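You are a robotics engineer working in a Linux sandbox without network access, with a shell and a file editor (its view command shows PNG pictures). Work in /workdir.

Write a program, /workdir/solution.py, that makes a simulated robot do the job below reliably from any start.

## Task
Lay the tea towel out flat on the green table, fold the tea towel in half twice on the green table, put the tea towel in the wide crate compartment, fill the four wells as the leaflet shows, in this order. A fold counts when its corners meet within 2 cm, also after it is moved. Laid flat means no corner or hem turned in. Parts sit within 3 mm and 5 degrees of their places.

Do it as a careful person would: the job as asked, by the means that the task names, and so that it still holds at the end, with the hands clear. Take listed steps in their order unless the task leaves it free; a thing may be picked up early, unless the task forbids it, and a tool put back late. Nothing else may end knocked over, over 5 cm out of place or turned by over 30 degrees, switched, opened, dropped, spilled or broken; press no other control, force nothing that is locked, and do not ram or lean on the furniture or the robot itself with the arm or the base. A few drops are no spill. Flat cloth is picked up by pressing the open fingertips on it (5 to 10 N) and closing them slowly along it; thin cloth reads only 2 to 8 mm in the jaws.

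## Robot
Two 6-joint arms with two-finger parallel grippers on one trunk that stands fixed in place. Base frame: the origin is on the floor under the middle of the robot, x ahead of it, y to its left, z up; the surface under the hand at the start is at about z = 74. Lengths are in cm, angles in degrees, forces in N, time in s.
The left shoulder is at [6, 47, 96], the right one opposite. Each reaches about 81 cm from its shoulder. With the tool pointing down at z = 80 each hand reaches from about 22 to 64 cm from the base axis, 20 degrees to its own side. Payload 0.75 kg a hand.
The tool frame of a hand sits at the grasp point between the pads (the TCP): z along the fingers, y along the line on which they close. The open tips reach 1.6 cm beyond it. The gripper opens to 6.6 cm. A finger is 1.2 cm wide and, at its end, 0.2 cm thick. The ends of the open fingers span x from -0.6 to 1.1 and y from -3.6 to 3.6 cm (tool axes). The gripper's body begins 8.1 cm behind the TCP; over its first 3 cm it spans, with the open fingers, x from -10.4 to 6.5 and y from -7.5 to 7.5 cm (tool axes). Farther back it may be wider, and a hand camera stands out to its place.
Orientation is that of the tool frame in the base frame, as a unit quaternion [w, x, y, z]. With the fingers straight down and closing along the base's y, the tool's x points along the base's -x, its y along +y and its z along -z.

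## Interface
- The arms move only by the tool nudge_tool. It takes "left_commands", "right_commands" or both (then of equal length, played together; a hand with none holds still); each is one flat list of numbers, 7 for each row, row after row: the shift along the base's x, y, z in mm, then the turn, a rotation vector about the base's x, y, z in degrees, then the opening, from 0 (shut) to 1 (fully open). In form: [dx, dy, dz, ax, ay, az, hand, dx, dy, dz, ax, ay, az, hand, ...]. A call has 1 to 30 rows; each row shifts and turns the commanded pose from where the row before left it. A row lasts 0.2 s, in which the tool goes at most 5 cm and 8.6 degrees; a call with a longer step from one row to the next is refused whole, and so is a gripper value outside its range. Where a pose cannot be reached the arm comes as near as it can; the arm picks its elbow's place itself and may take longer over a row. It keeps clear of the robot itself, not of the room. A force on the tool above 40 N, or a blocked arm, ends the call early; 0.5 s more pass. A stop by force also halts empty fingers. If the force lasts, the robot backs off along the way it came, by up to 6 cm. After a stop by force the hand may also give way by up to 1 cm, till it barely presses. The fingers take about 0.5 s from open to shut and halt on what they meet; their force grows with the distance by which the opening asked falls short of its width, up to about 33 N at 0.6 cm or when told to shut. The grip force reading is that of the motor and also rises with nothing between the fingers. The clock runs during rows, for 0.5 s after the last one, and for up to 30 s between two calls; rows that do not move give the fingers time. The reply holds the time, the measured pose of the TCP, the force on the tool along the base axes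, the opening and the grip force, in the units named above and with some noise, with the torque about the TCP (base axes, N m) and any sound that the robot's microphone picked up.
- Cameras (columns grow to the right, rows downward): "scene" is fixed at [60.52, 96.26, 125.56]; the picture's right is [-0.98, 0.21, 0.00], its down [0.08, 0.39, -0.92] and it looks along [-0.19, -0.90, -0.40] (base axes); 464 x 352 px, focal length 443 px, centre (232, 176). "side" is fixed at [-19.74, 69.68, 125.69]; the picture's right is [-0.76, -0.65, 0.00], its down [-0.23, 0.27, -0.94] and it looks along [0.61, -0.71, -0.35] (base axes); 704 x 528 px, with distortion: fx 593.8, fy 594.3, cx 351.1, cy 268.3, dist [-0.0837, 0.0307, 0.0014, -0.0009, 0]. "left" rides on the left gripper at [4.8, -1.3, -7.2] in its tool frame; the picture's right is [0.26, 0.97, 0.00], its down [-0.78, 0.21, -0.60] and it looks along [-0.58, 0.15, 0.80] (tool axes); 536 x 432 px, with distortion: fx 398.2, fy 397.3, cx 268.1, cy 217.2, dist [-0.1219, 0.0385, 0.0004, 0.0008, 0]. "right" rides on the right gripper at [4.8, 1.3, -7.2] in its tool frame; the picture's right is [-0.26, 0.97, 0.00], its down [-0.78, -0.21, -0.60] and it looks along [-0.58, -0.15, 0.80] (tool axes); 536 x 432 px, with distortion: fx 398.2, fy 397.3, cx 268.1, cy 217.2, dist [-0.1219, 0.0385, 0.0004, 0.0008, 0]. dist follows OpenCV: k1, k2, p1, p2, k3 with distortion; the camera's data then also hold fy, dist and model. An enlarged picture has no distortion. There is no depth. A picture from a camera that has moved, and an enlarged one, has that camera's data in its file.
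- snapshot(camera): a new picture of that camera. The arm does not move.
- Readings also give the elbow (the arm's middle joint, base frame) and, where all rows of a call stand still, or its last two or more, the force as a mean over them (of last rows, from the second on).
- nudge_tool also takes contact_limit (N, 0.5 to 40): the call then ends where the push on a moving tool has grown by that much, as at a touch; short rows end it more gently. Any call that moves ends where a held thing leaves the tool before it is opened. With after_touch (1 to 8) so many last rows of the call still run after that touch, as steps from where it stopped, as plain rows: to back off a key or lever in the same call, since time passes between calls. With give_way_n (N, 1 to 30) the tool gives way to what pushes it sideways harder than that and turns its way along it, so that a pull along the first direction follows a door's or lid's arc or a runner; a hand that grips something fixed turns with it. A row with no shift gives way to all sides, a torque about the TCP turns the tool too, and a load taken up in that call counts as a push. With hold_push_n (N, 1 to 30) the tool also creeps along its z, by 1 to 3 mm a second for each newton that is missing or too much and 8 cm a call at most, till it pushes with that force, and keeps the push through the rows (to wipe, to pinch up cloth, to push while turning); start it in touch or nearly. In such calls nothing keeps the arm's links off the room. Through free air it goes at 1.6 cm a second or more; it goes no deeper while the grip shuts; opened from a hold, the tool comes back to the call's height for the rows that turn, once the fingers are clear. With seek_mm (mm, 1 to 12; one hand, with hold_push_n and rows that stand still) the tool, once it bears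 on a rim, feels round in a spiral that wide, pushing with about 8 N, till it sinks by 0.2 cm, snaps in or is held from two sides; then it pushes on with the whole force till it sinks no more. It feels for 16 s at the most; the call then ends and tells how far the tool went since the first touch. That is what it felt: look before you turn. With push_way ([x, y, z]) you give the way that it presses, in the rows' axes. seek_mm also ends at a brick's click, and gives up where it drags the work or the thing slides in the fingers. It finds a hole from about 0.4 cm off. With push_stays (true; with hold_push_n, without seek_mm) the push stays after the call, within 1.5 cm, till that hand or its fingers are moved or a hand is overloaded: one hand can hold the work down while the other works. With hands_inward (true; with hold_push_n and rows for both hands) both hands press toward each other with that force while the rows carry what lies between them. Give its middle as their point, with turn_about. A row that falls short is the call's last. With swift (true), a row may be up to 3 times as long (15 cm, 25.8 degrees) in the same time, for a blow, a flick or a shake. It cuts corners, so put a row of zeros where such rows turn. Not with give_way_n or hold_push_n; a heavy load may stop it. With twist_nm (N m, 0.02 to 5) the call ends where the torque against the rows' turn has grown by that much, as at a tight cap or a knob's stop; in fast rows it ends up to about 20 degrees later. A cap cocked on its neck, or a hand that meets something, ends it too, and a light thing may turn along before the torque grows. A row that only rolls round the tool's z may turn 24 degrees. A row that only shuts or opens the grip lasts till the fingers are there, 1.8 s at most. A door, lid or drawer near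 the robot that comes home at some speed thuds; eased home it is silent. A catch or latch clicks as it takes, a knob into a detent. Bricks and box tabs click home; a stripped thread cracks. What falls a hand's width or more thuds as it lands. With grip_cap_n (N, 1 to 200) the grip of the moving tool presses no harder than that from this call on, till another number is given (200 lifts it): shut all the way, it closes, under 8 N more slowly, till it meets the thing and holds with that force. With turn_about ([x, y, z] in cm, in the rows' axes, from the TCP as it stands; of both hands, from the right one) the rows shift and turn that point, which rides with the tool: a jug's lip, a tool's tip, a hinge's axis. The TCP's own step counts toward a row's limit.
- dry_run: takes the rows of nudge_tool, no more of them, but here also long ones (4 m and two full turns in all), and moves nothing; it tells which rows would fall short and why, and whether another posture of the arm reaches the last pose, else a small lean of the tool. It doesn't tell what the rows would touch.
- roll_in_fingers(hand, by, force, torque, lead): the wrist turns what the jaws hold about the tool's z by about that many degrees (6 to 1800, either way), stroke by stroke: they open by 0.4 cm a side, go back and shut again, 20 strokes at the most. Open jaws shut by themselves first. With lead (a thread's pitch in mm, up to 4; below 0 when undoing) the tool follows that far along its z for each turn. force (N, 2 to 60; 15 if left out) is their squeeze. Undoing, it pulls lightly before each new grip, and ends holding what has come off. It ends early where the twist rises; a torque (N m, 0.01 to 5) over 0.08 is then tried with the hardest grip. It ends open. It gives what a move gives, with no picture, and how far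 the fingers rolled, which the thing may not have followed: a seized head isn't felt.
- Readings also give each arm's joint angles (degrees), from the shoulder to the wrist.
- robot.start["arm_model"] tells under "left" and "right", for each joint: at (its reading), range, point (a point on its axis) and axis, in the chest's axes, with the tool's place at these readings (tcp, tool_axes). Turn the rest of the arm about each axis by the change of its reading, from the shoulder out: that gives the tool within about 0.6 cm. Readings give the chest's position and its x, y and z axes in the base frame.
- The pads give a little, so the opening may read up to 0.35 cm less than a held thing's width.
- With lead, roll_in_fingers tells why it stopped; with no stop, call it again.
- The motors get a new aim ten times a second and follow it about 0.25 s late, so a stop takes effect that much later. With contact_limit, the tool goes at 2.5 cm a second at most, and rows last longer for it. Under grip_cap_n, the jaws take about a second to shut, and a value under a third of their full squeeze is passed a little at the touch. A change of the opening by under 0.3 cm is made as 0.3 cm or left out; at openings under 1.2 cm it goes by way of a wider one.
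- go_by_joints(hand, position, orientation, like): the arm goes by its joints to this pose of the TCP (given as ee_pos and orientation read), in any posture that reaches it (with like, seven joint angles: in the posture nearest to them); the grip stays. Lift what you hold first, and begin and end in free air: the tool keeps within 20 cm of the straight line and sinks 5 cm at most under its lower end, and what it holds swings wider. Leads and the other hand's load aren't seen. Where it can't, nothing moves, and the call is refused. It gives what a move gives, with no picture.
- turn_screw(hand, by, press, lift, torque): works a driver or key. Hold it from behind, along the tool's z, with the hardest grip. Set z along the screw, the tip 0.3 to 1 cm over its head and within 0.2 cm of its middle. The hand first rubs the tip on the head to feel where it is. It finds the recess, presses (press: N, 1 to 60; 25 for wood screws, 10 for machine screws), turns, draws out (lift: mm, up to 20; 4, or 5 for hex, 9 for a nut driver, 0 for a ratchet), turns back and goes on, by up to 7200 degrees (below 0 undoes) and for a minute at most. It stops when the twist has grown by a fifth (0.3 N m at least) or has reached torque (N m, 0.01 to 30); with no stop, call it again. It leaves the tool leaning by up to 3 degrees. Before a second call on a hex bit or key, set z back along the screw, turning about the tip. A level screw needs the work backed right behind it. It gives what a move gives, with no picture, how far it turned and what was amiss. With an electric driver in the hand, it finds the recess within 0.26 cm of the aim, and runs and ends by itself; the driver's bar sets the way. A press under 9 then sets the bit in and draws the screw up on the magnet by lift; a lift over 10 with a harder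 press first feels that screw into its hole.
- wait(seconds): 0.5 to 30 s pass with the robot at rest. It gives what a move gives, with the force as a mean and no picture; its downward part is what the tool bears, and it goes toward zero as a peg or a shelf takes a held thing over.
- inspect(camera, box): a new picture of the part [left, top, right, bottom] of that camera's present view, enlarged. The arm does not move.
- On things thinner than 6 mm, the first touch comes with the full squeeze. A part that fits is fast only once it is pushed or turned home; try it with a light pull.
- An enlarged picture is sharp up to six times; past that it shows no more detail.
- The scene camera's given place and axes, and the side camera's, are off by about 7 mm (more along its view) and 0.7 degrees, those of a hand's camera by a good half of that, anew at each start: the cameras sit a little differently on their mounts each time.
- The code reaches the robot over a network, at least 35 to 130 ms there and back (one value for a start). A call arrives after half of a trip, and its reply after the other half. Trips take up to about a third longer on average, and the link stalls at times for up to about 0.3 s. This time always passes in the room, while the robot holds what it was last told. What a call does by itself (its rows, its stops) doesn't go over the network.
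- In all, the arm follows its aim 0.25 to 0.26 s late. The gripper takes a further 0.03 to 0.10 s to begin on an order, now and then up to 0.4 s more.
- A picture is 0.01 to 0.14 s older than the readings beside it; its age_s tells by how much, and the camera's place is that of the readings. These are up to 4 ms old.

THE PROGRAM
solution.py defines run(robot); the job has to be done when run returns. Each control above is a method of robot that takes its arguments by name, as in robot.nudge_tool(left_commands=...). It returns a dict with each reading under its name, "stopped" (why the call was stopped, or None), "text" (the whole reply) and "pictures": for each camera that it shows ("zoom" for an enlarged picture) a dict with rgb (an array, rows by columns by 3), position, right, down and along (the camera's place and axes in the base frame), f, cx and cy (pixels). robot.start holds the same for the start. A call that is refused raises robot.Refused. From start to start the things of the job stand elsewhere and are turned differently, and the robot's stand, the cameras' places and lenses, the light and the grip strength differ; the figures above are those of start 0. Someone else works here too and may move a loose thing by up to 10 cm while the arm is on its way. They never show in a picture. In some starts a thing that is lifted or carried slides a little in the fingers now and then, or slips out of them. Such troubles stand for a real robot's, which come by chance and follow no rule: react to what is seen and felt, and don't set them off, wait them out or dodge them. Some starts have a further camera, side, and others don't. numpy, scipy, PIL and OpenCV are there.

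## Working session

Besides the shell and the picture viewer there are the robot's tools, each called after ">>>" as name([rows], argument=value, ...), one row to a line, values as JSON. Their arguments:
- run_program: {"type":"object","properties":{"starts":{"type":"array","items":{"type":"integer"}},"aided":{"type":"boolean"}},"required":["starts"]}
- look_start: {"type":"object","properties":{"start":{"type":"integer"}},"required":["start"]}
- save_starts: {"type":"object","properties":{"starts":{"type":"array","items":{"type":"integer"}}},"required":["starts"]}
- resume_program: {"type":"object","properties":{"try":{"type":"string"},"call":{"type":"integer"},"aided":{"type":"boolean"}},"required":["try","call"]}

Start 0 reads:
t: 0.0
left_ee_pos: [32.39, 14.28, 101.1]
left_orientation: [-0.007, 0.001, 1.0, 0.009]
left_force: [0.3, 0.3, 0.5]
left_wrist_torque: [-0.03, -0.01, 0.03]
left_opening: 6.59
left_finger_force: 0.1
left_joint angles: [51.1, 13.2, 0.0, 82.2, 0.1, 86.0, 50.9]
left_elbow: [13.89, 37.2, 123.89]
right_ee_pos: [31.3, -16.41, 105.48]
right_orientation: [-0.007, -0.002, 1.0, -0.008]
right_force: [-0.4, -0.2, -0.6]
right_wrist_torque: [0.02, -0.02, 0.03]
right_opening: 6.59
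right_finger_force: 0.1
right_joint angles: [50.4, 8.1, 0.0, 80.7, 0.0, 92.4, 50.2]
right_elbow: [12.51, -39.2, 124.9]
chest position: [0.01, 0.0, 95.99]
chest axes: [[1.0, 0.0, 0.0], [0.0, 1.0, 0.0], [0.0, 0.0, 1.0]]
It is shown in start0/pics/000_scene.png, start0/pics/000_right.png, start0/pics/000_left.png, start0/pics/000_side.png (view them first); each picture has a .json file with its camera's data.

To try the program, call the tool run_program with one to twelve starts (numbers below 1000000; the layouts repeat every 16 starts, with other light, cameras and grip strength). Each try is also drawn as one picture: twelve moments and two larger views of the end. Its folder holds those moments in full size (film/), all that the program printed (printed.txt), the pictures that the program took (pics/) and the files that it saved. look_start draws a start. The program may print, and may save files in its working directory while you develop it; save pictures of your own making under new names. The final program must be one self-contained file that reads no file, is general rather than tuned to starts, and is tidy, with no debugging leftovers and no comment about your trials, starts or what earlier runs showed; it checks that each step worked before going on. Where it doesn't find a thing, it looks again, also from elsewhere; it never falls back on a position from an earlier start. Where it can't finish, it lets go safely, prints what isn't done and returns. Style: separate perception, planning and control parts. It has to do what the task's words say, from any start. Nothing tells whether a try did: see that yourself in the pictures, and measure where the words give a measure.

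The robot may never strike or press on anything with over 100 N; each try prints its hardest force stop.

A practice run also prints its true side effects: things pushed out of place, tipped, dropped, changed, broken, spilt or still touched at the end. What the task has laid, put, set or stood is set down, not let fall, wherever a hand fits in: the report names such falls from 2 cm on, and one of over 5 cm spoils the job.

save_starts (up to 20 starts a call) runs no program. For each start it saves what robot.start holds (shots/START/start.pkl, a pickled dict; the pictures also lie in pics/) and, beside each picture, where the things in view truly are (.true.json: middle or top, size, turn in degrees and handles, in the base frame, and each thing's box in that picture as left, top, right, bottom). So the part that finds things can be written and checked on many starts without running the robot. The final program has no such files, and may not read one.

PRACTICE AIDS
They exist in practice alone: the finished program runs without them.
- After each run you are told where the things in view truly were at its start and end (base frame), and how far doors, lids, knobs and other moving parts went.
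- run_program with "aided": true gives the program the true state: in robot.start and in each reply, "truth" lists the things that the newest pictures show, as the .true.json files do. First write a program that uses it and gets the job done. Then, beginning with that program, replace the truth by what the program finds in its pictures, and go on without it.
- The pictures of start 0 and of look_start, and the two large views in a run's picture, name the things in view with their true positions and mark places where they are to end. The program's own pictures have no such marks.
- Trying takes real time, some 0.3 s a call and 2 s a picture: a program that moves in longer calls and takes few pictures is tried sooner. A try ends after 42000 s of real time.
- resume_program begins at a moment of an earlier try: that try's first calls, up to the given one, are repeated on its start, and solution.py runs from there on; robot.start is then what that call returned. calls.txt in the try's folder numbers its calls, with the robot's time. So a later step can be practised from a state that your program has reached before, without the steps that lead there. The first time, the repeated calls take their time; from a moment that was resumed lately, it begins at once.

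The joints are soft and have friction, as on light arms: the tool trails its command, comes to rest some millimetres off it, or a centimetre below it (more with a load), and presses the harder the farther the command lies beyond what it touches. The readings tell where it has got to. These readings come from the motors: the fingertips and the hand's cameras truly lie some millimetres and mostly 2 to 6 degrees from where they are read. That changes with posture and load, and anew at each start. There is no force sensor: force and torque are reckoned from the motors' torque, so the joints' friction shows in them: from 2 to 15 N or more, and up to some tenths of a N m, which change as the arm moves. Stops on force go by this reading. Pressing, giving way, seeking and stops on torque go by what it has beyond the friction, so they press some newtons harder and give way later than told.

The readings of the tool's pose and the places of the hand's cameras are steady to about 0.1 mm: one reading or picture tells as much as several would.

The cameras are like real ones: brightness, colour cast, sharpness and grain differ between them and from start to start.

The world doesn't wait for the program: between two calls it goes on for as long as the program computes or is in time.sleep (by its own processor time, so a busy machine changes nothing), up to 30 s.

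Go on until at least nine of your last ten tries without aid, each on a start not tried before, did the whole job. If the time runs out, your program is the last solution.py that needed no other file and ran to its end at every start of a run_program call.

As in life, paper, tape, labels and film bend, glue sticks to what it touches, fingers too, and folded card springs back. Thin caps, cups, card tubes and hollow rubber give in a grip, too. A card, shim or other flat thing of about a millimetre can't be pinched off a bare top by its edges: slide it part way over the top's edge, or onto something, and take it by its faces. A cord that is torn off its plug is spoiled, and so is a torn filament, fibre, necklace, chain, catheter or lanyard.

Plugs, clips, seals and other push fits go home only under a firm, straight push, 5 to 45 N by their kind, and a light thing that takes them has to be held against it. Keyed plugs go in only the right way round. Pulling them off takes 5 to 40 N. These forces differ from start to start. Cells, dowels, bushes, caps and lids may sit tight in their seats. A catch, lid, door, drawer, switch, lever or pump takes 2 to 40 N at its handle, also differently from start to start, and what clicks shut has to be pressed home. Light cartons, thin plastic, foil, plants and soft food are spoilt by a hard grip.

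```bash
cd /workdir; ls -laR . | head -50; for f in start0/pics/*.json; do echo $f; cat $f; echo; done; nproc; free -g; python3 -c "import numpy, scipy, cv2, PIL; print(numpy.__version__, scipy.__version__, cv2.__version__, PIL.__version__)"; python3 --version; pip list 2>/dev/null
```

```text
.:
total 16
drwxr-xr-x  4 agent agent 4096 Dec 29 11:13 .
drwxr-xr-x 22 root  root  4096 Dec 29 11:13 ..
drwxr-xr-x  2 agent agent 4096 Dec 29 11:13 pics
drwxr-xr-x  3 agent agent 4096 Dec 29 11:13 start0

./pics:
total 8
drwxr-xr-x 2 agent agent 4096 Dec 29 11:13 .
drwxr-xr-x 4 agent agent 4096 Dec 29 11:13 ..

./start0:
total 12
drwxr-xr-x 3 agent agent 4096 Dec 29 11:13 .
drwxr-xr-x 4 agent agent 4096 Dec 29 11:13 ..
drwxr-xr-x 2 agent agent 4096 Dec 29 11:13 pics

./start0/pics:
total 1348
drwxr-xr-x 2 agent agent   4096 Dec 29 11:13 .
drwxr-xr-x 3 agent agent   4096 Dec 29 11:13 ..
-rw-r--r-- 1 agent agent    274 Jan  1  1970 000_left.json
-rw-r--r-- 1 agent agent 239913 Jan  1  1970 000_left.png
-rw-r--r-- 1 agent agent    277 Jan  1  1970 000_right.json
-rw-r--r-- 1 agent agent 333964 Jan  1  1970 000_right.png
-rw-r--r-- 1 agent agent    193 Jan  1  1970 000_scene.json
-rw-r--r-- 1 agent agent 225545 Jan  1  1970 000_scene.png
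-rw-r--r-- 1 agent agent    277 Jan  1  1970 000_side.json
-rw-r--r-- 1 agent agent 547798 Jan  1  1970 000_side.png
start0/pics/000_left.json
{"position": [27.72, 12.99, 108.29], "right": [-0.2549, 0.9667, 0.0219], "down": [0.7855, 0.1938, 0.5879], "along": [0.5639, 0.1671, -0.8087], "f": 398.2, "cx": 268.1, "cy": 217.2, "fy": 397.3, "dist": [-0.1219, 0.0385, 0.0004, 0.0008, 0], "model": "radial", "age_s": 0.038}
start0/pics/000_right.json
{"position": [26.64, -14.94, 112.73], "right": [0.2512, 0.9678, -0.0184], "down": [0.7859, -0.1928, 0.5876], "along": [0.5652, -0.1621, -0.8089], "f": 398.2, "cx": 268.1, "cy": 217.2, "fy": 397.3, "dist": [-0.1219, 0.0385, 0.0004, 0.0008, 0], "model": "radial", "age_s": 0.034}
start0/pics/000_scene.json
{"position": [60.52, 96.26, 125.56], "right": [-0.9782, 0.2076, 0.0], "down": [0.0835, 0.3937, -0.9154], "along": [-0.19, -0.8955, -0.4025], "f": 443.1, "cx": 232.0, "cy": 176.0, "age_s": 0.03}
start0/pics/000_side.json
{"position": [-19.74, 69.68, 125.69], "right": [-0.7579, -0.6524, 0.0], "down": [-0.2295, 0.2666, -0.9361], "along": [0.6107, -0.7094, -0.3518], "f": 593.8, "cx": 351.1, "cy": 268.3, "fy": 594.3, "dist": [-0.0837, 0.0307, 0.0014, -0.0009, 0], "model": "radial", "age_s": 0.022}
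2
               total        used        free      shared  buff/cache   available
Mem:               3           0           3           0           0           3
Swap:              0           0           0
2.3.5 1.16.1 4.12.0 12.3.0
Python 3.13.15
```

View /workdir/start0/pics/000_scene.png

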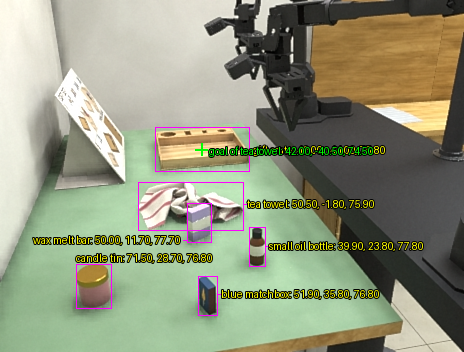

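View /workdir/start0/pics/000_side.png

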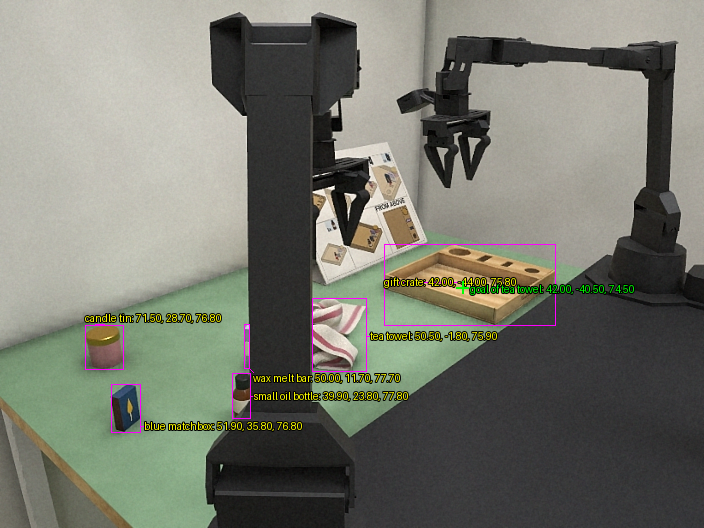

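View /workdir/start0/pics/000_left.png

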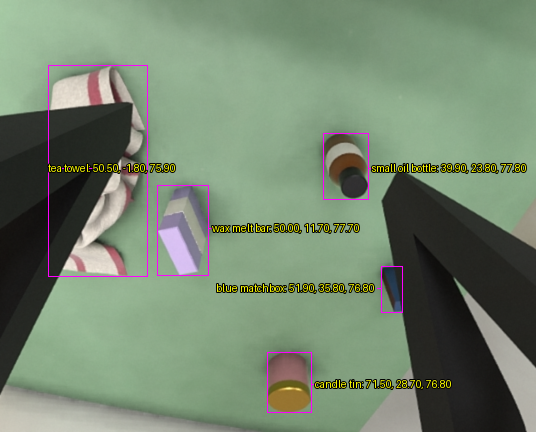

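View /workdir/start0/pics/000_right.png

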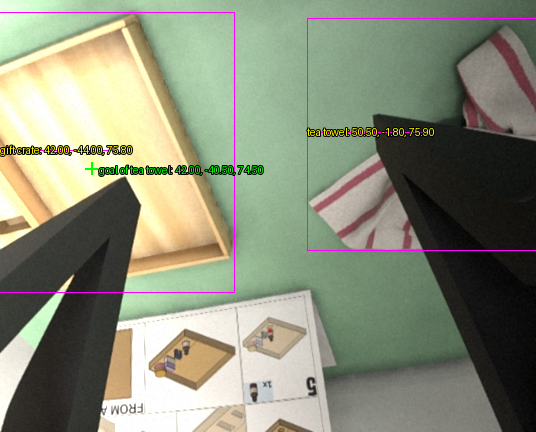

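>>> save_starts(starts=[0,1,2,3,4,5,6,7,8,9,10,11,12,13,14,15])

```text
shots/0: start.pkl, pics/000_scene.true.json, pics/000_right.true.json, pics/000_left.true.json, pics/000_side.true.json
shots/1: start.pkl, pics/000_scene.true.json, pics/000_right.true.json, pics/000_left.true.json, pics/000_side.true.json
shots/2: start.pkl, pics/000_scene.true.json, pics/000_right.true.json, pics/000_left.true.json, pics/000_side.true.json
shots/3: start.pkl, pics/000_scene.true.json, pics/000_right.true.json, pics/000_left.true.json, pics/000_side.true.json
shots/4: start.pkl, pics/000_scene.true.json, pics/000_right.true.json, pics/000_left.true.json, pics/000_side.true.json
shots/5: start.pkl, pics/000_scene.true.json, pics/000_right.true.json, pics/000_left.true.json, pics/000_side.true.json
shots/6: start.pkl, pics/000_scene.true.json, pics/000_right.true.json, pics/000_left.true.json, pics/000_side.true.json
shots/7: start.pkl, pics/000_scene.true.json, pics/000_right.true.json, pics/000_left.true.json, pics/000_side.true.json
shots/8: start.pkl, pics/000_scene.true.json, pics/000_right.true.json, pics/000_left.true.json, pics/000_side.true.json
shots/9: start.pkl, pics/000_scene.true.json, pics/000_right.true.json, pics/000_left.true.json, pics/000_side.true.json
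shots/10: start.pkl, pics/000_scene.true.json, pics/000_right.true.json, pics/000_left.true.json, pics/000_side.true.json
shots/11: start.pkl, pics/000_scene.true.json, pics/000_right.true.json, pics/000_left.true.json, pics/000_side.true.json
shots/12: start.pkl, pics/000_scene.true.json, pics/000_right.true.json, pics/000_left.true.json, pics/000_side.true.json
shots/13: start.pkl, pics/000_scene.true.json, pics/000_right.true.json, pics/000_left.true.json, pics/000_side.true.json
shots/14: start.pkl, pics/000_scene.true.json, pics/000_right.true.json, pics/000_left.true.json, pics/000_side.true.json
shots/15: start.pkl, pics/000_scene.true.json, pics/000_right.true.json, pics/000_left.true.json, pics/000_side.true.json
```

```bash
cd /workdir; ls shots/0 shots/0/pics shots/1/pics; cat shots/0/pics/000_scene.true.json; echo; python3 -c "
import pickle,pprint
s=pickle.load(open('shots/0/start.pkl','rb'))
for k,v in s.items():
    if k=='pictures':
        for c,p in v.items(): print(c,{a:(b if a!='rgb' else b.shape) for a,b in p.items()})
    else: print(k,':'); pprint.pprint(v,width=200)
"
```

```text
shots/0:
pics
start.pkl

shots/0/pics:
000_left.json
000_left.png
000_left.true.json
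000_right.json
000_right.png
000_right.true.json
000_scene.json
000_scene.png
000_scene.true.json
000_side.json
000_side.png
000_side.true.json

shots/1/pics:
000_left.json
000_left.png
000_left.true.json
000_right.json
000_right.png
000_right.true.json
000_scene.json
000_scene.png
000_scene.true.json
000_side.json
000_side.png
000_side.true.json
{"time_s": 0.0, "things": [{"name": "tea towel", "centre": [50.5, -1.8, 75.9], "corners": [[37.8, 2.7, 74.4], [52.5, -19.1, 74.2], [62.3, -10.7, 74.1], [61.1, 6.0, 74.1]], "top_z": 80.1, "own_corners": [[42.8, 6.0, 74.1], [51.4, 5.0, 74.1], [61.1, 6.0, 74.1], [52.5, -19.1, 74.2]], "lies_open": 0.28, "box": [138, 182, 243, 230]}, {"name": "green table", "top": [54.9, -14.0, 74.0], "size": [118.0, 67.9], "yaw": 90.0}, {"name": "wide crate compartment", "top": [42.0, -40.5, 74.5], "size": [20.4, 26.6], "yaw": -90.0}, {"name": "candle tin", "centre": [71.5, 28.7, 76.8], "size": [5.5, 5.5, 5.6], "yaw": -127.0, "tilt": 0, "foot_top_z": [74.0, 79.6], "box": [76, 264, 111, 308]}, {"name": "wax melt bar", "centre": [50.0, 11.7, 77.7], "size": [5.0, 1.8, 7.5], "yaw": -149.0, "tilt": 0, "foot_top_z": [74.0, 81.5], "box": [187, 203, 211, 242]}, {"name": "blue matchbox", "centre": [51.9, 35.8, 76.8], "size": [3.6, 1.5, 5.6], "yaw": 110.0, "tilt": 0, "foot_top_z": [74.0, 79.6], "box": [198, 276, 217, 315]}, {"name": "small oil bottle", "centre": [39.9, 23.8, 77.8], "size": [3.2, 3.2, 7.6], "yaw": 53.0, "tilt": 0, "foot_top_z": [74.0, 81.6], "box": [249, 227, 265, 266]}, {"name": "gift crate", "centre": [42.0, -44.0, 75.8], "size": [28.8, 28.0, 3.6], "yaw": -90.0, "tilt": 0, "foot_top_z": [74.0, 77.6], "box": [155, 127, 249, 171]}]}
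stopped :
None
text :
('t: 0.0\n'
 'left_ee_pos: [32.39, 14.28, 101.1]\n'
 'left_orientation: [-0.007, 0.001, 1.0, 0.009]\n'
 'left_force: [0.3, 0.3, 0.5]\n'
 'left_wrist_torque: [-0.03, -0.01, 0.03]\n'
 'left_opening: 6.59\n'
 'left_finger_force: 0.1\n'
 'left_joint angles: [51.1, 13.2, 0.0, 82.2, 0.1, 86.0, 50.9]\n'
 'left_elbow: [13.89, 37.2, 123.89]\n'
 'right_ee_pos: [31.3, -16.41, 105.48]\n'
 'right_orientation: [-0.007, -0.002, 1.0, -0.008]\n'
 'right_force: [-0.4, -0.2, -0.6]\n'
 'right_wrist_torque: [0.02, -0.02, 0.03]\n'
 'right_opening: 6.59\n'
 'right_finger_force: 0.1\n'
 'right_joint angles: [50.4, 8.1, 0.0, 80.7, 0.0, 92.4, 50.2]\n'
 'right_elbow: [12.51, -39.2, 124.9]\n'
 'chest position: [0.01, 0.0, 95.99]\n'
 'chest axes: [[1.0, 0.0, 0.0], [0.0, 1.0, 0.0], [0.0, 0.0, 1.0]]')
t :
0.0
left_ee_pos :
[32.39, 14.28, 101.1]
left_orientation :
[-0.007, 0.001, 1.0, 0.009]
left_force :
[0.3, 0.3, 0.5]
left_wrist_torque :
[-0.03, -0.01, 0.03]
left_opening :
6.59
left_finger_force :
0.1
left_joint angles :
[51.1, 13.2, 0.0, 82.2, 0.1, 86.0, 50.9]
left_elbow :
[13.89, 37.2, 123.89]
right_ee_pos :
[31.3, -16.41, 105.48]
right_orientation :
[-0.007, -0.002, 1.0, -0.008]
right_force :
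[-0.4, -0.2, -0.6]
right_wrist_torque :
[0.02, -0.02, 0.03]
right_opening :
6.59
right_finger_force :
0.1
right_joint angles :
[50.4, 8.1, 0.0, 80.7, 0.0, 92.4, 50.2]
right_elbow :
[12.51, -39.2, 124.9]
chest position :
[0.01, 0.0, 95.99]
chest axes :
[[1.0, 0.0, 0.0], [0.0, 1.0, 0.0], [0.0, 0.0, 1.0]]
scene {'position': array([ 60.52,  96.26, 125.56]), 'right': array([-0.9782,  0.2076,  0.    ]), 'down': array([ 0.0835,  0.3937, -0.9154]), 'along': array([-0.19  , -0.8955, -0.4025]), 'f': 443.1, 'cx': 232.0, 'cy': 176.0, 'age_s': 0.03, 'rgb': (352, 464, 3)}
right {'position': array([ 26.64, -14.94, 112.73]), 'right': array([ 0.2512,  0.9678, -0.0184]), 'down': array([ 0.7859, -0.1928,  0.5876]), 'along': array([ 0.5652, -0.1621, -0.8089]), 'f': 398.2, 'cx': 268.1, 'cy': 217.2, 'fy': 397.3, 'dist': array([-0.1219,  0.0385,  0.0004,  0.0008,  0.    ]), 'model': 'radial', 'age_s': 0.034, 'rgb': (432, 536, 3)}
left {'position': array([ 27.72,  12.99, 108.29]), 'right': array([-0.2549,  0.9667,  0.0219]), 'down': array([0.7855, 0.1938, 0.5879]), 'along': array([ 0.5639,  0.1671, -0.8087]), 'f': 398.2, 'cx': 268.1, 'cy': 217.2, 'fy': 397.3, 'dist': array([-0.1219,  0.0385,  0.0004,  0.0008,  0.    ]), 'model': 'radial', 'age_s': 0.038, 'rgb': (432, 536, 3)}
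side {'position': array([-19.74,  69.68, 125.69]), 'right': array([-0.7579, -0.6524,  0.    ]), 'down': array([-0.2295,  0.2666, -0.9361]), 'along': array([ 0.6107, -0.7094, -0.3518]), 'f': 593.8, 'cx': 351.1, 'cy': 268.3, 'fy': 594.3, 'dist': array([-0.0837,  0.0307,  0.0014, -0.0009,  0.    ]), 'model': 'radial', 'age_s': 0.022, 'rgb': (528, 704, 3)}
arm_model :
{'left': {'at': [51.11, 13.16, 0.0, 82.18, 0.07, 85.98, 50.93],
          'axis': [[0.0, 0.0, -1.0], [0.7783, 0.6279, 0.0], [0.0, 0.0, 0.0], [0.7783, 0.6279, 0.0], [-0.6251, 0.7749, 0.0931], [0.7783, 0.6279, -0.0012], [0.0155, -0.0172, 0.9997]],
          'point': [[6.0, 47.0, -4.8], [6.0, 47.0, 0.0], [6.0, 47.0, 0.0], [13.93, 37.17, 27.86], [26.43, 21.67, 26.0], [32.68, 13.92, 25.06], [32.52, 14.1, 14.59]],
          'range': [[-175.0, 175.0], [-104.0, 70.0], [0.0, 0.0], [2.0, 178.0], [-175.0, 175.0], [-105.0, 126.0], [-175.0, 175.0]],
          'slides': [False, False, False, False, False, False, False],
          'tcp': [32.38, 14.27, 5.1],
          'tool_axes': [[-0.9999, 0.002, 0.0147], [0.0023, 0.9999, 0.0172], [-0.0147, 0.0172, -0.9997]]},
 'right': {'at': [50.39, 8.12, 0.0, 80.74, 0.04, 92.4, 50.16],
           'axis': [[0.0, 0.0, 1.0], [-0.7705, 0.6375, 0.0], [0.0, 0.0, 0.0], [-0.7705, 0.6375, 0.0], [0.6374, 0.7703, 0.0199], [-0.7705, 0.6375, 0.0007], [-0.0145, -0.0165, -0.9998]],
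           'point': [[6.0, -47.0, -4.81], [6.0, -47.0, 0.0], [6.0, -47.0, 0.0], [12.46, -39.19, 28.86], [25.21, -23.79, 29.26], [31.58, -16.08, 29.45], [31.43, -16.26, 18.98]],
           'range': [[-175.0, 175.0], [-104.0, 70.0], [0.0, 0.0], [2.0, 178.0], [-175.0, 175.0], [-105.0, 126.0], [-175.0, 175.0]],
           'slides': [False, False, False, False, False, False, False],
           'tcp': [31.3, -16.41, 9.48],
           'tool_axes': [[-0.9999, -0.0033, 0.0138], [-0.0035, 0.9999, -0.0164], [-0.0137, -0.0165, -0.9998]]}}
```

```bash
cd /workdir; python3 -c "
import pickle,json,glob
for s in range(16):
    st=pickle.load(open(f'shots/{s}/start.pkl','rb'))
    print('=====',s,list(st['pictures']), st['left_ee_pos'], st['right_ee_pos'], st['chest position'], st['arm_model']['left']['point'][1], st['pictures']['scene']['position'], st['pictures']['scene']['f'], st['pictures']['left']['f'])
    seen={}
    for f in sorted(glob.glob(f'shots/{s}/pics/*.true.json')):
        for t in json.load(open(f))['things']:
            t.pop('box',None); seen[t['name']]=t
    for t in seen.values(): print('  ',json.dumps(t).replace('\"',''))
"
python3 -c "
from PIL import Image
import os
os.makedirs('view',exist_ok=True)
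for k in range(2):
    W=Image.new('RGB',(464*3,352*3))
    for i in range(8):
        W.paste(Image.open(f'shots/{k*8+i}/pics/000_scene.png'),((i%3)*464,(i//3)*352))
    W.save(f'view/scenes{k}.png')
"
```

```text
===== 0 ['scene', 'right', 'left', 'side'] [32.39, 14.28, 101.1] [31.3, -16.41, 105.48] [0.01, 0.0, 95.99] [6.0, 47.0, 0.0] [ 60.52  96.26 125.56] 443.1 398.2
   {name: tea towel, centre: [50.5, -1.8, 75.9], corners: [[37.8, 2.7, 74.4], [52.5, -19.1, 74.2], [62.3, -10.7, 74.1], [61.1, 6.0, 74.1]], top_z: 80.1, own_corners: [[42.8, 6.0, 74.1], [51.4, 5.0, 74.1], [61.1, 6.0, 74.1], [52.5, -19.1, 74.2]], lies_open: 0.28}
   {name: green table, top: [54.9, -14.0, 74.0], size: [118.0, 67.9], yaw: 90.0}
   {name: wide crate compartment, top: [42.0, -40.5, 74.5], size: [20.4, 26.6], yaw: -90.0}
   {name: candle tin, centre: [71.5, 28.7, 76.8], size: [5.5, 5.5, 5.6], yaw: -127.0, tilt: 0, foot_top_z: [74.0, 79.6]}
   {name: wax melt bar, centre: [50.0, 11.7, 77.7], size: [5.0, 1.8, 7.5], yaw: -149.0, tilt: 0, foot_top_z: [74.0, 81.5]}
   {name: blue matchbox, centre: [51.9, 35.8, 76.8], size: [3.6, 1.5, 5.6], yaw: 110.0, tilt: 0, foot_top_z: [74.0, 79.6]}
   {name: small oil bottle, centre: [39.9, 23.8, 77.8], size: [3.2, 3.2, 7.6], yaw: 53.0, tilt: 0, foot_top_z: [74.0, 81.6]}
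   {name: gift crate, centre: [42.0, -44.0, 75.8], size: [28.8, 28.0, 3.6], yaw: -90.0, tilt: 0, foot_top_z: [74.0, 77.6]}
===== 1 ['scene', 'right', 'left', 'side'] [34.45, 7.69, 99.59] [37.94, -26.93, 97.71] [0.01, -0.01, 96.0] [6.0, 47.0, 0.0] [ 45.82  95.99 113.65] 483.6 398.2
   {name: tea towel, centre: [45.1, -7.6, 75.8], corners: [[31.8, -5.8, 74.2], [53.2, -23.7, 74.2], [58.5, -9.3, 74.1], [51.6, 3.2, 74.1]], top_z: 79.9, own_corners: [[36.3, -1.5, 74.1], [44.1, -1.4, 74.1], [51.6, 3.2, 74.1], [53.2, -23.7, 74.2]], lies_open: 0.29}
   {name: green table, top: [54.9, -19.0, 74.0], size: [118.0, 67.9], yaw: 90.0}
   {name: wide crate compartment, top: [42.0, -45.5, 74.5], size: [20.4, 26.6], yaw: -90.0}
   {name: candle tin, centre: [57.5, 0.9, 76.8], size: [5.5, 5.5, 5.6], yaw: 67.0, tilt: 0, foot_top_z: [74.0, 79.6]}
   {name: wax melt bar, centre: [54.2, 16.1, 77.7], size: [5.0, 1.8, 7.5], yaw: 75.0, tilt: 0, foot_top_z: [74.0, 81.5]}
   {name: blue matchbox, centre: [39.7, 16.6, 76.8], size: [3.6, 1.5, 5.6], yaw: -89.0, tilt: 0, foot_top_z: [74.0, 79.6]}
   {name: small oil bottle, centre: [34.4, 24.8, 77.8], size: [3.2, 3.2, 7.6], yaw: -76.0, tilt: 0, foot_top_z: [74.0, 81.6]}
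   {name: gift crate, centre: [42.0, -49.0, 75.8], size: [28.8, 28.0, 3.6], yaw: -90.0, tilt: 0, foot_top_z: [74.0, 77.6]}
   {name: leaflet, centre: [70.7, -44.4, 87.3], size: [42.0, 19.3, 26.5], yaw: -80.0, tilt: 0, foot_top_z: [74.0, 100.5]}
===== 2 ['scene', 'right', 'left', 'side'] [31.56, 16.13, 106.11] [28.13, -6.46, 107.03] [-0.01, 0.01, 96.01] [6.0, 47.0, 0.0] [-30.72  64.01 136.74] 404.0 398.2
   {name: tea towel, centre: [40.2, 4.6, 76.0], corners: [[32.0, 15.2, 74.8], [33.0, -10.7, 74.3], [53.8, -3.4, 74.9], [42.5, 14.0, 75.3]], top_z: 81.4, own_corners: [[38.1, 15.3, 74.1], [43.4, 9.9, 74.1], [56.4, 0.1, 76.7], [33.0, -10.7, 74.3]], lies_open: 0.27}
   {name: green table, top: [54.9, -4.0, 74.0], size: [118.0, 67.9], yaw: 90.0}
   {name: wide crate compartment, top: [42.0, -30.5, 74.5], size: [20.4, 26.6], yaw: -90.0}
   {name: candle tin, centre: [48.5, 20.3, 76.8], size: [5.5, 5.5, 5.6], yaw: 151.0, tilt: 0, foot_top_z: [74.0, 79.6]}
   {name: wax melt bar, centre: [69.0, 23.9, 77.7], size: [5.0, 1.8, 7.5], yaw: 103.0, tilt: 0, foot_top_z: [74.0, 81.5]}
   {name: blue matchbox, centre: [47.5, 49.8, 76.8], size: [3.6, 1.5, 5.6], yaw: 152.0, tilt: 0, foot_top_z: [74.0, 79.6]}
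   {name: small oil bottle, centre: [30.1, 22.2, 77.8], size: [3.2, 3.2, 7.6], yaw: -166.0, tilt: 0, foot_top_z: [74.0, 81.6]}
===== 3 ['scene', 'right', 'left', 'side'] [31.65, 15.87, 102.99] [33.47, -11.16, 100.81] [0.01, -0.01, 96.0] [6.0, 47.0, 0.0] [-12.86  -0.67 149.13] 233.1 398.2
   {name: tea towel, centre: [43.0, 4.9, 75.8], corners: [[29.4, 8.3, 74.6], [46.7, -12.0, 74.1], [57.2, 6.7, 74.1], [55.5, 14.3, 74.1]], top_z: 80.2, own_corners: [[34.0, 12.2, 74.1], [42.1, 11.3, 74.1], [55.5, 14.3, 74.1], [46.7, -12.0, 74.1]], lies_open: 0.29}
   {name: green table, top: [55.0, -4.0, 74.0], size: [118.0, 67.9], yaw: 90.0}
   {name: wide crate compartment, top: [42.0, -30.5, 74.5], size: [20.4, 26.6], yaw: -90.0}
   {name: candle tin, centre: [43.8, 35.1, 76.8], size: [5.5, 5.5, 5.6], yaw: 0.0, tilt: 0, foot_top_z: [74.0, 79.6]}
   {name: wax melt bar, centre: [58.6, 25.3, 77.7], size: [5.0, 1.8, 7.5], yaw: -157.0, tilt: 0, foot_top_z: [74.0, 81.5]}
   {name: blue matchbox, centre: [29.1, 26.2, 76.8], size: [3.6, 1.5, 5.6], yaw: 148.0, tilt: 0, foot_top_z: [74.0, 79.6]}
   {name: small oil bottle, centre: [48.1, 42.6, 77.8], size: [3.2, 3.2, 7.6], yaw: -111.0, tilt: 0, foot_top_z: [74.0, 81.6]}
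   {name: gift crate, centre: [42.0, -34.0, 75.8], size: [28.8, 28.0, 3.6], yaw: -90.0, tilt: 0, foot_top_z: [74.0, 77.6]}
===== 4 ['scene', 'right', 'left', 'side'] [33.15, 12.35, 102.63] [37.39, -18.28, 97.73] [0.02, -0.01, 96.01] [6.0, 47.0, 0.0] [ 37.65 131.5  136.33] 483.6 398.2
   {name: tea towel, centre: [43.8, -0.6, 75.9], corners: [[33.5, 7.6, 74.1], [46.1, -16.0, 75.2], [60.6, -2.6, 74.1], [39.3, 9.5, 74.6]], top_z: 80.6, own_corners: [[40.7, 9.6, 74.1], [47.0, 5.1, 74.1], [60.6, -2.6, 74.1], [37.7, -12.9, 74.1]], lies_open: 0.26}
   {name: green table, top: [55.0, -14.0, 74.0], size: [118.0, 67.9], yaw: 90.0}
   {name: wide crate compartment, top: [42.0, -40.5, 74.5], size: [20.4, 26.6], yaw: -90.0}
   {name: candle tin, centre: [64.4, 16.4, 76.8], size: [5.5, 5.5, 5.6], yaw: -4.0, tilt: 0, foot_top_z: [74.0, 79.6]}
   {name: wax melt bar, centre: [56.0, 16.8, 77.7], size: [5.0, 1.8, 7.5], yaw: 164.0, tilt: 0, foot_top_z: [74.0, 81.5]}
   {name: blue matchbox, centre: [50.8, 38.8, 76.8], size: [3.6, 1.5, 5.6], yaw: 65.0, tilt: 0, foot_top_z: [74.0, 79.6]}
   {name: small oil bottle, centre: [30.1, 7.4, 77.8], size: [3.2, 3.2, 7.6], yaw: 166.0, tilt: 0, foot_top_z: [74.0, 81.6]}
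   {name: gift crate, centre: [42.0, -44.0, 75.8], size: [28.8, 28.0, 3.6], yaw: -90.0, tilt: 0, foot_top_z: [74.0, 77.6]}
===== 5 ['scene', 'right', 'left', 'side'] [35.46, 22.25, 103.58] [27.88, -7.46, 106.07] [-0.01, 0.0, 96.01] [6.0, 47.0, 0.0] [  8.98 141.17 129.09] 483.6 398.2
   {name: tea towel, centre: [46.6, 11.8, 75.9], corners: [[33.5, 15.3, 75.1], [50.5, -5.8, 74.1], [61.5, 16.2, 74.9], [59.8, 20.1, 76.7]], top_z: 80.9, own_corners: [[38.0, 18.8, 74.1], [46.6, 19.0, 74.1], [59.8, 20.1, 76.7], [50.5, -5.8, 74.1]], lies_open: 0.28}
   {name: green table, top: [54.9, -4.0, 74.0], size: [118.0, 67.9], yaw: 90.0}
   {name: wide crate compartment, top: [42.0, -30.5, 74.5], size: [20.4, 26.6], yaw: -90.0}
   {name: candle tin, centre: [59.0, 48.4, 76.8], size: [5.5, 5.5, 5.6], yaw: -82.0, tilt: 0, foot_top_z: [74.0, 79.6]}
   {name: wax melt bar, centre: [28.0, 35.3, 77.7], size: [5.0, 1.8, 7.5], yaw: -161.0, tilt: 0, foot_top_z: [74.0, 81.5]}
   {name: blue matchbox, centre: [40.6, 21.9, 76.8], size: [3.6, 1.5, 5.6], yaw: -156.0, tilt: 0, foot_top_z: [74.0, 79.6]}
   {name: small oil bottle, centre: [34.4, 40.6, 77.8], size: [3.2, 3.2, 7.6], yaw: -174.0, tilt: 0, foot_top_z: [74.0, 81.6]}
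===== 6 ['scene', 'right', 'left', 'side'] [34.82, 69.04, 103.77] [35.29, -22.35, 104.3] [0.01, 0.0, 95.99] [6.0, 47.0, 0.0] [ 58.81 118.11 130.72] 483.6 398.2
   {name: tea towel, centre: [41.2, -7.4, 76.1], corners: [[32.5, 2.7, 74.1], [32.8, -22.5, 74.1], [53.3, -15.4, 74.1], [57.5, -8.8, 74.1]], top_z: 80.5, own_corners: [[38.7, 3.1, 74.1], [44.6, -3.3, 74.1], [57.5, -8.8, 74.1], [32.8, -22.5, 74.1]], lies_open: 0.29}
   {name: green table, top: [55.0, -14.0, 74.0], size: [118.0, 67.9], yaw: 90.0}
   {name: wide crate compartment, top: [42.0, -40.5, 74.5], size: [20.4, 26.6], yaw: -90.0}
   {name: candle tin, centre: [32.9, 11.3, 76.8], size: [5.5, 5.5, 5.6], yaw: 174.0, tilt: 0, foot_top_z: [74.0, 79.6]}
   {name: wax melt bar, centre: [48.1, 15.2, 77.7], size: [5.0, 1.8, 7.5], yaw: 45.0, tilt: 0, foot_top_z: [74.0, 81.5]}
   {name: blue matchbox, centre: [60.3, 23.0, 76.8], size: [3.6, 1.5, 5.6], yaw: -25.0, tilt: 0, foot_top_z: [74.0, 79.6]}
   {name: small oil bottle, centre: [54.2, 32.2, 77.8], size: [3.2, 3.2, 7.6], yaw: -123.0, tilt: 0, foot_top_z: [74.0, 81.6]}
   {name: gift crate, centre: [42.0, -44.0, 75.8], size: [28.8, 28.0, 3.6], yaw: -90.0, tilt: 0, foot_top_z: [74.0, 77.6]}
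===== 7 ['scene', 'right', 'left', 'side'] [32.39, 14.28, 106.23] [37.62, -18.06, 99.04] [0.01, -0.02, 95.99] [6.0, 47.0, 0.0] [-1.2720e+01 -1.0000e-02  1.4927e+02] 189.7 398.2
   {name: tea towel, centre: [49.7, 1.8, 76.2], corners: [[42.0, -9.7, 74.1], [50.5, -13.3, 74.5], [62.6, 2.2, 74.7], [41.6, 11.8, 74.1]], top_z: 81.1, own_corners: [[46.1, 12.2, 74.1], [52.5, 6.7, 74.1], [59.0, 3.2, 75.4], [42.0, -9.7, 74.1]], lies_open: 0.24}
   {name: green table, top: [54.9, -14.0, 74.0], size: [118.0, 67.9], yaw: 90.0}
   {name: wide crate compartment, top: [42.0, -40.5, 74.5], size: [20.4, 26.6], yaw: -90.0}
   {name: candle tin, centre: [39.1, 13.1, 76.8], size: [5.5, 5.5, 5.6], yaw: 41.0, tilt: 0, foot_top_z: [74.0, 79.6]}
   {name: wax melt bar, centre: [36.2, 33.6, 77.7], size: [5.0, 1.8, 7.5], yaw: 130.0, tilt: 0, foot_top_z: [74.0, 81.5]}
   {name: blue matchbox, centre: [31.3, 22.7, 76.8], size: [3.6, 1.5, 5.6], yaw: -164.0, tilt: 0, foot_top_z: [74.0, 79.6]}
   {name: small oil bottle, centre: [69.1, 20.7, 77.8], size: [3.2, 3.2, 7.6], yaw: -74.0, tilt: 0, foot_top_z: [74.0, 81.6]}
   {name: gift crate, centre: [42.0, -44.0, 75.8], size: [28.8, 28.0, 3.6], yaw: -90.0, tilt: 0, foot_top_z: [74.0, 77.6]}
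===== 8 ['scene', 'right', 'left', 'side'] [34.98, 4.36, 98.46] [46.69, -34.11, 99.25] [0.0, 0.0, 95.98] [6.0, 47.0, 0.0] [ 78.26  86.79 134.35] 443.9 398.2
   {name: tea towel, centre: [48.6, -6.6, 75.7], corners: [[35.6, -3.7, 74.8], [50.5, -23.9, 74.2], [61.3, -9.7, 74.1], [61.2, 1.7, 76.7]], top_z: 80.1, own_corners: [[40.3, 0.0, 74.1], [48.1, -0.4, 74.1], [61.2, 1.7, 76.7], [50.5, -23.9, 74.2]], lies_open: 0.28}
   {name: green table, top: [59.9, -19.0, 74.0], size: [118.0, 67.9], yaw: 90.0}
   {name: wide crate compartment, top: [47.0, -45.5, 74.5], size: [20.4, 26.6], yaw: -90.0}
   {name: candle tin, centre: [47.1, 8.4, 76.8], size: [5.5, 5.5, 5.6], yaw: -145.0, tilt: 0, foot_top_z: [74.0, 79.6]}
   {name: wax melt bar, centre: [55.5, 18.0, 77.7], size: [5.0, 1.8, 7.5], yaw: -61.0, tilt: 0, foot_top_z: [74.0, 81.5]}
   {name: blue matchbox, centre: [30.5, 5.1, 76.8], size: [3.6, 1.5, 5.6], yaw: 28.0, tilt: 0, foot_top_z: [74.0, 79.6]}
   {name: small oil bottle, centre: [57.6, 25.7, 77.8], size: [3.2, 3.2, 7.6], yaw: -166.0, tilt: 0, foot_top_z: [74.0, 81.6]}
   {name: gift crate, centre: [47.0, -49.0, 75.8], size: [28.8, 28.0, 3.6], yaw: -90.0, tilt: 0, foot_top_z: [74.0, 77.6]}
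   {name: leaflet, centre: [78.4, -52.2, 87.3], size: [42.0, 19.3, 26.5], yaw: -88.0, tilt: 0, foot_top_z: [74.0, 100.5]}
===== 9 ['scene', 'right', 'left', 'side'] [33.92, 10.09, 101.6] [30.38, -18.14, 106.7] [0.0, 0.01, 96.01] [6.0, 47.0, 0.0] [ 17.35 129.47 121.72] 483.6 398.2
   {name: tea towel, centre: [44.6, -1.0, 75.9], corners: [[36.1, 7.8, 75.1], [38.5, -13.9, 74.1], [57.0, -7.1, 74.3], [59.8, 1.9, 74.1]], top_z: 80.4, own_corners: [[40.7, 9.1, 74.1], [46.8, 5.4, 74.1], [59.8, 1.9, 74.1], [38.5, -13.9, 74.1]], lies_open: 0.25}
   {name: green table, top: [54.9, -14.0, 74.0], size: [118.0, 67.9], yaw: 90.0}
   {name: wide crate compartment, top: [42.0, -40.5, 74.5], size: [20.4, 26.6], yaw: -90.0}
   {name: candle tin, centre: [51.6, 21.7, 76.8], size: [5.5, 5.5, 5.6], yaw: -177.0, tilt: 0, foot_top_z: [74.0, 79.6]}
   {name: wax melt bar, centre: [44.8, 36.0, 77.7], size: [5.0, 1.8, 7.5], yaw: 108.0, tilt: 0, foot_top_z: [74.0, 81.5]}
   {name: blue matchbox, centre: [31.3, 6.9, 76.8], size: [3.6, 1.5, 5.6], yaw: 66.0, tilt: 0, foot_top_z: [74.0, 79.6]}
   {name: small oil bottle, centre: [27.1, 30.3, 77.8], size: [3.2, 3.2, 7.6], yaw: 178.0, tilt: 0, foot_top_z: [74.0, 81.6]}
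===== 10 ['scene', 'right', 'left', 'side'] [33.04, 12.57, 104.06] [40.01, -24.7, 103.1] [-0.0, -0.01, 96.0] [6.0, 47.0, 0.0] [  6.3   86.35 126.22] 381.8 398.2
   {name: tea towel, centre: [52.2, -3.0, 76.0], corners: [[40.1, 0.1, 74.2], [55.2, -19.0, 74.2], [65.0, -8.1, 74.4], [62.9, 4.0, 74.1]], top_z: 80.6, own_corners: [[44.2, 4.8, 74.1], [53.2, 3.2, 74.1], [62.9, 4.0, 74.1], [55.2, -19.0, 74.2]], lies_open: 0.25}
   {name: green table, top: [54.9, -14.0, 74.0], size: [118.0, 67.9], yaw: 90.0}
   {name: wide crate compartment, top: [42.0, -40.5, 74.5], size: [20.4, 26.6], yaw: -90.0}
   {name: candle tin, centre: [47.9, 34.7, 76.8], size: [5.5, 5.5, 5.6], yaw: -151.0, tilt: 0, foot_top_z: [74.0, 79.6]}
   {name: wax melt bar, centre: [49.2, 20.3, 77.7], size: [5.0, 1.8, 7.5], yaw: -132.0, tilt: 0, foot_top_z: [74.0, 81.5]}
   {name: blue matchbox, centre: [60.8, 35.5, 76.8], size: [3.6, 1.5, 5.6], yaw: -52.0, tilt: 0, foot_top_z: [74.0, 79.6]}
   {name: small oil bottle, centre: [26.5, 8.3, 77.8], size: [3.2, 3.2, 7.6], yaw: -20.0, tilt: 0, foot_top_z: [74.0, 81.6]}
   {name: gift crate, centre: [42.0, -44.0, 75.8], size: [28.8, 28.0, 3.6], yaw: -90.0, tilt: 0, foot_top_z: [74.0, 77.6]}
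   {name: leaflet, centre: [76.3, -41.7, 87.3], size: [42.0, 19.3, 26.5], yaw: -92.0, tilt: 0, foot_top_z: [74.0, 100.5]}
===== 11 ['scene', 'right', 'left', 'side'] [34.17, 8.93, 101.68] [31.19, -16.62, 105.98] [0.01, -0.01, 95.98] [6.0, 47.0, 0.0] [ 35.55  97.46 118.02] 433.9 398.2
   {name: tea towel, centre: [44.9, -1.6, 75.9], corners: [[33.6, 5.9, 75.1], [45.6, -18.2, 74.2], [60.2, -2.6, 74.3], [61.6, 2.0, 74.1]], top_z: 80.4, own_corners: [[39.0, 8.2, 74.1], [46.6, 3.1, 74.1], [61.6, 2.0, 74.1], [45.6, -18.2, 74.2]], lies_open: 0.28}
   {name: green table, top: [54.9, -14.0, 74.0], size: [118.0, 67.9], yaw: 90.0}
   {name: wide crate compartment, top: [42.0, -40.5, 74.5], size: [20.4, 26.6], yaw: -90.0}
   {name: candle tin, centre: [68.4, 16.6, 76.8], size: [5.5, 5.5, 5.6], yaw: 47.0, tilt: 0, foot_top_z: [74.0, 79.6]}
   {name: wax melt bar, centre: [49.0, 26.2, 77.7], size: [5.0, 1.8, 7.5], yaw: -43.0, tilt: 0, foot_top_z: [74.0, 81.5]}
   {name: blue matchbox, centre: [38.3, 23.4, 76.8], size: [3.6, 1.5, 5.6], yaw: 172.0, tilt: 0, foot_top_z: [74.0, 79.6]}
   {name: small oil bottle, centre: [23.5, 27.4, 77.8], size: [3.2, 3.2, 7.6], yaw: 97.0, tilt: 0, foot_top_z: [74.0, 81.6]}
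===== 12 ['scene', 'right', 'left', 'side'] [33.71, 10.62, 99.14] [32.94, -12.62, 98.96] [-0.01, 0.01, 96.02] [6.0, 47.0, 0.0] [-12.04  -0.39 150.27] 220.3 398.2
   {name: tea towel, centre: [47.1, 2.9, 76.0], corners: [[35.4, 8.6, 75.3], [50.7, -13.8, 74.1], [60.6, 3.3, 74.3], [58.6, 9.7, 76.2]], top_z: 80.6, own_corners: [[37.9, 11.3, 74.1], [46.4, 8.8, 74.1], [58.3, 9.3, 77.7], [50.7, -13.8, 74.1]], lies_open: 0.24}
   {name: green table, top: [55.0, -14.0, 74.0], size: [118.0, 67.9], yaw: 90.0}
   {name: wide crate compartment, top: [42.0, -40.5, 74.5], size: [20.4, 26.6], yaw: -90.0}
   {name: candle tin, centre: [54.6, 25.7, 76.8], size: [5.5, 5.5, 5.6], yaw: -87.0, tilt: 0, foot_top_z: [74.0, 79.6]}
   {name: wax melt bar, centre: [31.8, 29.4, 77.7], size: [5.0, 1.8, 7.5], yaw: 97.0, tilt: 0, foot_top_z: [74.0, 81.5]}
   {name: blue matchbox, centre: [45.3, 36.6, 76.8], size: [3.6, 1.5, 5.6], yaw: 84.0, tilt: 0, foot_top_z: [74.0, 79.6]}
   {name: small oil bottle, centre: [40.1, 17.3, 77.8], size: [3.2, 3.2, 7.6], yaw: -174.0, tilt: 0, foot_top_z: [74.0, 81.6]}
   {name: gift crate, centre: [42.0, -44.0, 75.8], size: [28.8, 28.0, 3.6], yaw: -90.0, tilt: 0, foot_top_z: [74.0, 77.6]}
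===== 13 ['scene', 'right', 'left', 'side'] [33.74, 10.44, 97.6] [37.88, -26.28, 105.41] [0.0, -0.0, 96.01] [6.0, 47.0, 0.0] [  7.86  85.66 112.79] 429.1 398.2
   {name: tea towel, centre: [49.9, -14.3, 75.9], corners: [[37.1, -9.0, 74.1], [51.3, -31.2, 74.2], [63.8, -17.3, 74.3], [63.3, -6.8, 74.2]], top_z: 81.0, own_corners: [[42.2, -5.7, 74.1], [50.3, -7.8, 74.1], [63.3, -6.8, 74.2], [51.3, -31.2, 74.2]], lies_open: 0.29}
   {name: green table, top: [59.9, -19.0, 74.0], size: [118.0, 67.9], yaw: 90.0}
   {name: wide crate compartment, top: [47.0, -45.5, 74.5], size: [20.4, 26.6], yaw: -90.0}
   {name: candle tin, centre: [60.8, 4.1, 76.8], size: [5.5, 5.5, 5.6], yaw: 57.0, tilt: 0, foot_top_z: [74.0, 79.6]}
   {name: wax melt bar, centre: [50.7, 18.4, 77.7], size: [5.0, 1.8, 7.5], yaw: 163.0, tilt: 0, foot_top_z: [74.0, 81.5]}
   {name: blue matchbox, centre: [30.3, 14.5, 76.8], size: [3.6, 1.5, 5.6], yaw: 159.0, tilt: 0, foot_top_z: [74.0, 79.6]}
   {name: small oil bottle, centre: [43.6, 35.8, 77.8], size: [3.2, 3.2, 7.6], yaw: 35.0, tilt: 0, foot_top_z: [74.0, 81.6]}
   {name: gift crate, centre: [47.0, -49.0, 75.8], size: [28.8, 28.0, 3.6], yaw: -90.0, tilt: 0, foot_top_z: [74.0, 77.6]}
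===== 14 ['scene', 'right', 'left', 'side'] [34.88, 5.51, 101.61] [33.83, -24.51, 100.81] [0.03, 0.0, 96.01] [6.0, 47.0, 0.0] [-13.98  -1.07 147.99] 210.3 398.2
   {name: tea towel, centre: [46.5, -15.2, 76.1], corners: [[38.0, -5.4, 75.0], [40.0, -28.4, 74.2], [58.4, -21.0, 74.1], [59.2, -13.0, 76.9]], top_z: 80.7, own_corners: [[42.3, -4.9, 74.1], [49.4, -10.0, 74.1], [59.2, -13.0, 76.9], [40.0, -28.4, 74.2]], lies_open: 0.25}
   {name: green table, top: [55.0, -24.0, 74.0], size: [118.0, 67.9], yaw: 90.0}
   {name: wide crate compartment, top: [42.0, -50.5, 74.5], size: [20.4, 26.6], yaw: -90.0}
   {name: candle tin, centre: [41.5, 27.8, 76.8], size: [5.5, 5.5, 5.6], yaw: 133.0, tilt: 0, foot_top_z: [74.0, 79.6]}
   {name: wax melt bar, centre: [37.9, 5.7, 77.7], size: [5.0, 1.8, 7.5], yaw: -30.0, tilt: 0, foot_top_z: [74.0, 81.5]}
   {name: blue matchbox, centre: [49.1, 9.1, 76.8], size: [3.6, 1.5, 5.6], yaw: -135.0, tilt: 0, foot_top_z: [74.0, 79.6]}
   {name: small oil bottle, centre: [28.9, 15.4, 77.8], size: [3.2, 3.2, 7.6], yaw: -178.0, tilt: 0, foot_top_z: [74.0, 81.6]}
   {name: gift crate, centre: [42.0, -54.0, 75.8], size: [28.8, 28.0, 3.6], yaw: -90.0, tilt: 0, foot_top_z: [74.0, 77.6]}
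===== 15 ['scene', 'right', 'left', 'side'] [33.3, 11.88, 103.69] [36.56, -20.11, 101.1] [-0.01, 0.0, 96.01] [6.0, 47.0, 0.0] [ 45.87 102.16 114.33] 483.6 398.2
   {name: tea towel, centre: [45.0, -0.8, 76.0], corners: [[33.0, 2.9, 74.1], [47.9, -17.4, 74.1], [59.3, 2.7, 74.8], [57.9, 8.6, 76.3]], top_z: 80.7, own_corners: [[33.0, 2.9, 74.1], [43.7, 3.4, 74.1], [57.9, 8.6, 76.3], [47.9, -17.4, 74.1]], lies_open: 0.29}
   {name: green table, top: [54.9, -14.0, 74.0], size: [118.0, 67.9], yaw: 90.0}
   {name: wide crate compartment, top: [42.0, -40.5, 74.5], size: [20.4, 26.6], yaw: -90.0}
   {name: candle tin, centre: [54.8, 38.6, 76.8], size: [5.5, 5.5, 5.6], yaw: -136.0, tilt: 0, foot_top_z: [74.0, 79.6]}
   {name: wax melt bar, centre: [32.0, 26.9, 77.7], size: [5.0, 1.8, 7.5], yaw: 94.0, tilt: 0, foot_top_z: [74.0, 81.5]}
   {name: blue matchbox, centre: [32.5, 8.1, 76.8], size: [3.6, 1.5, 5.6], yaw: -162.0, tilt: 0, foot_top_z: [74.0, 79.6]}
   {name: small oil bottle, centre: [50.0, 15.7, 77.8], size: [3.2, 3.2, 7.6], yaw: -163.0, tilt: 0, foot_top_z: [74.0, 81.6]}
   {name: gift crate, centre: [42.0, -44.0, 75.8], size: [28.8, 28.0, 3.6], yaw: -90.0, tilt: 0, foot_top_z: [74.0, 77.6]}
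```

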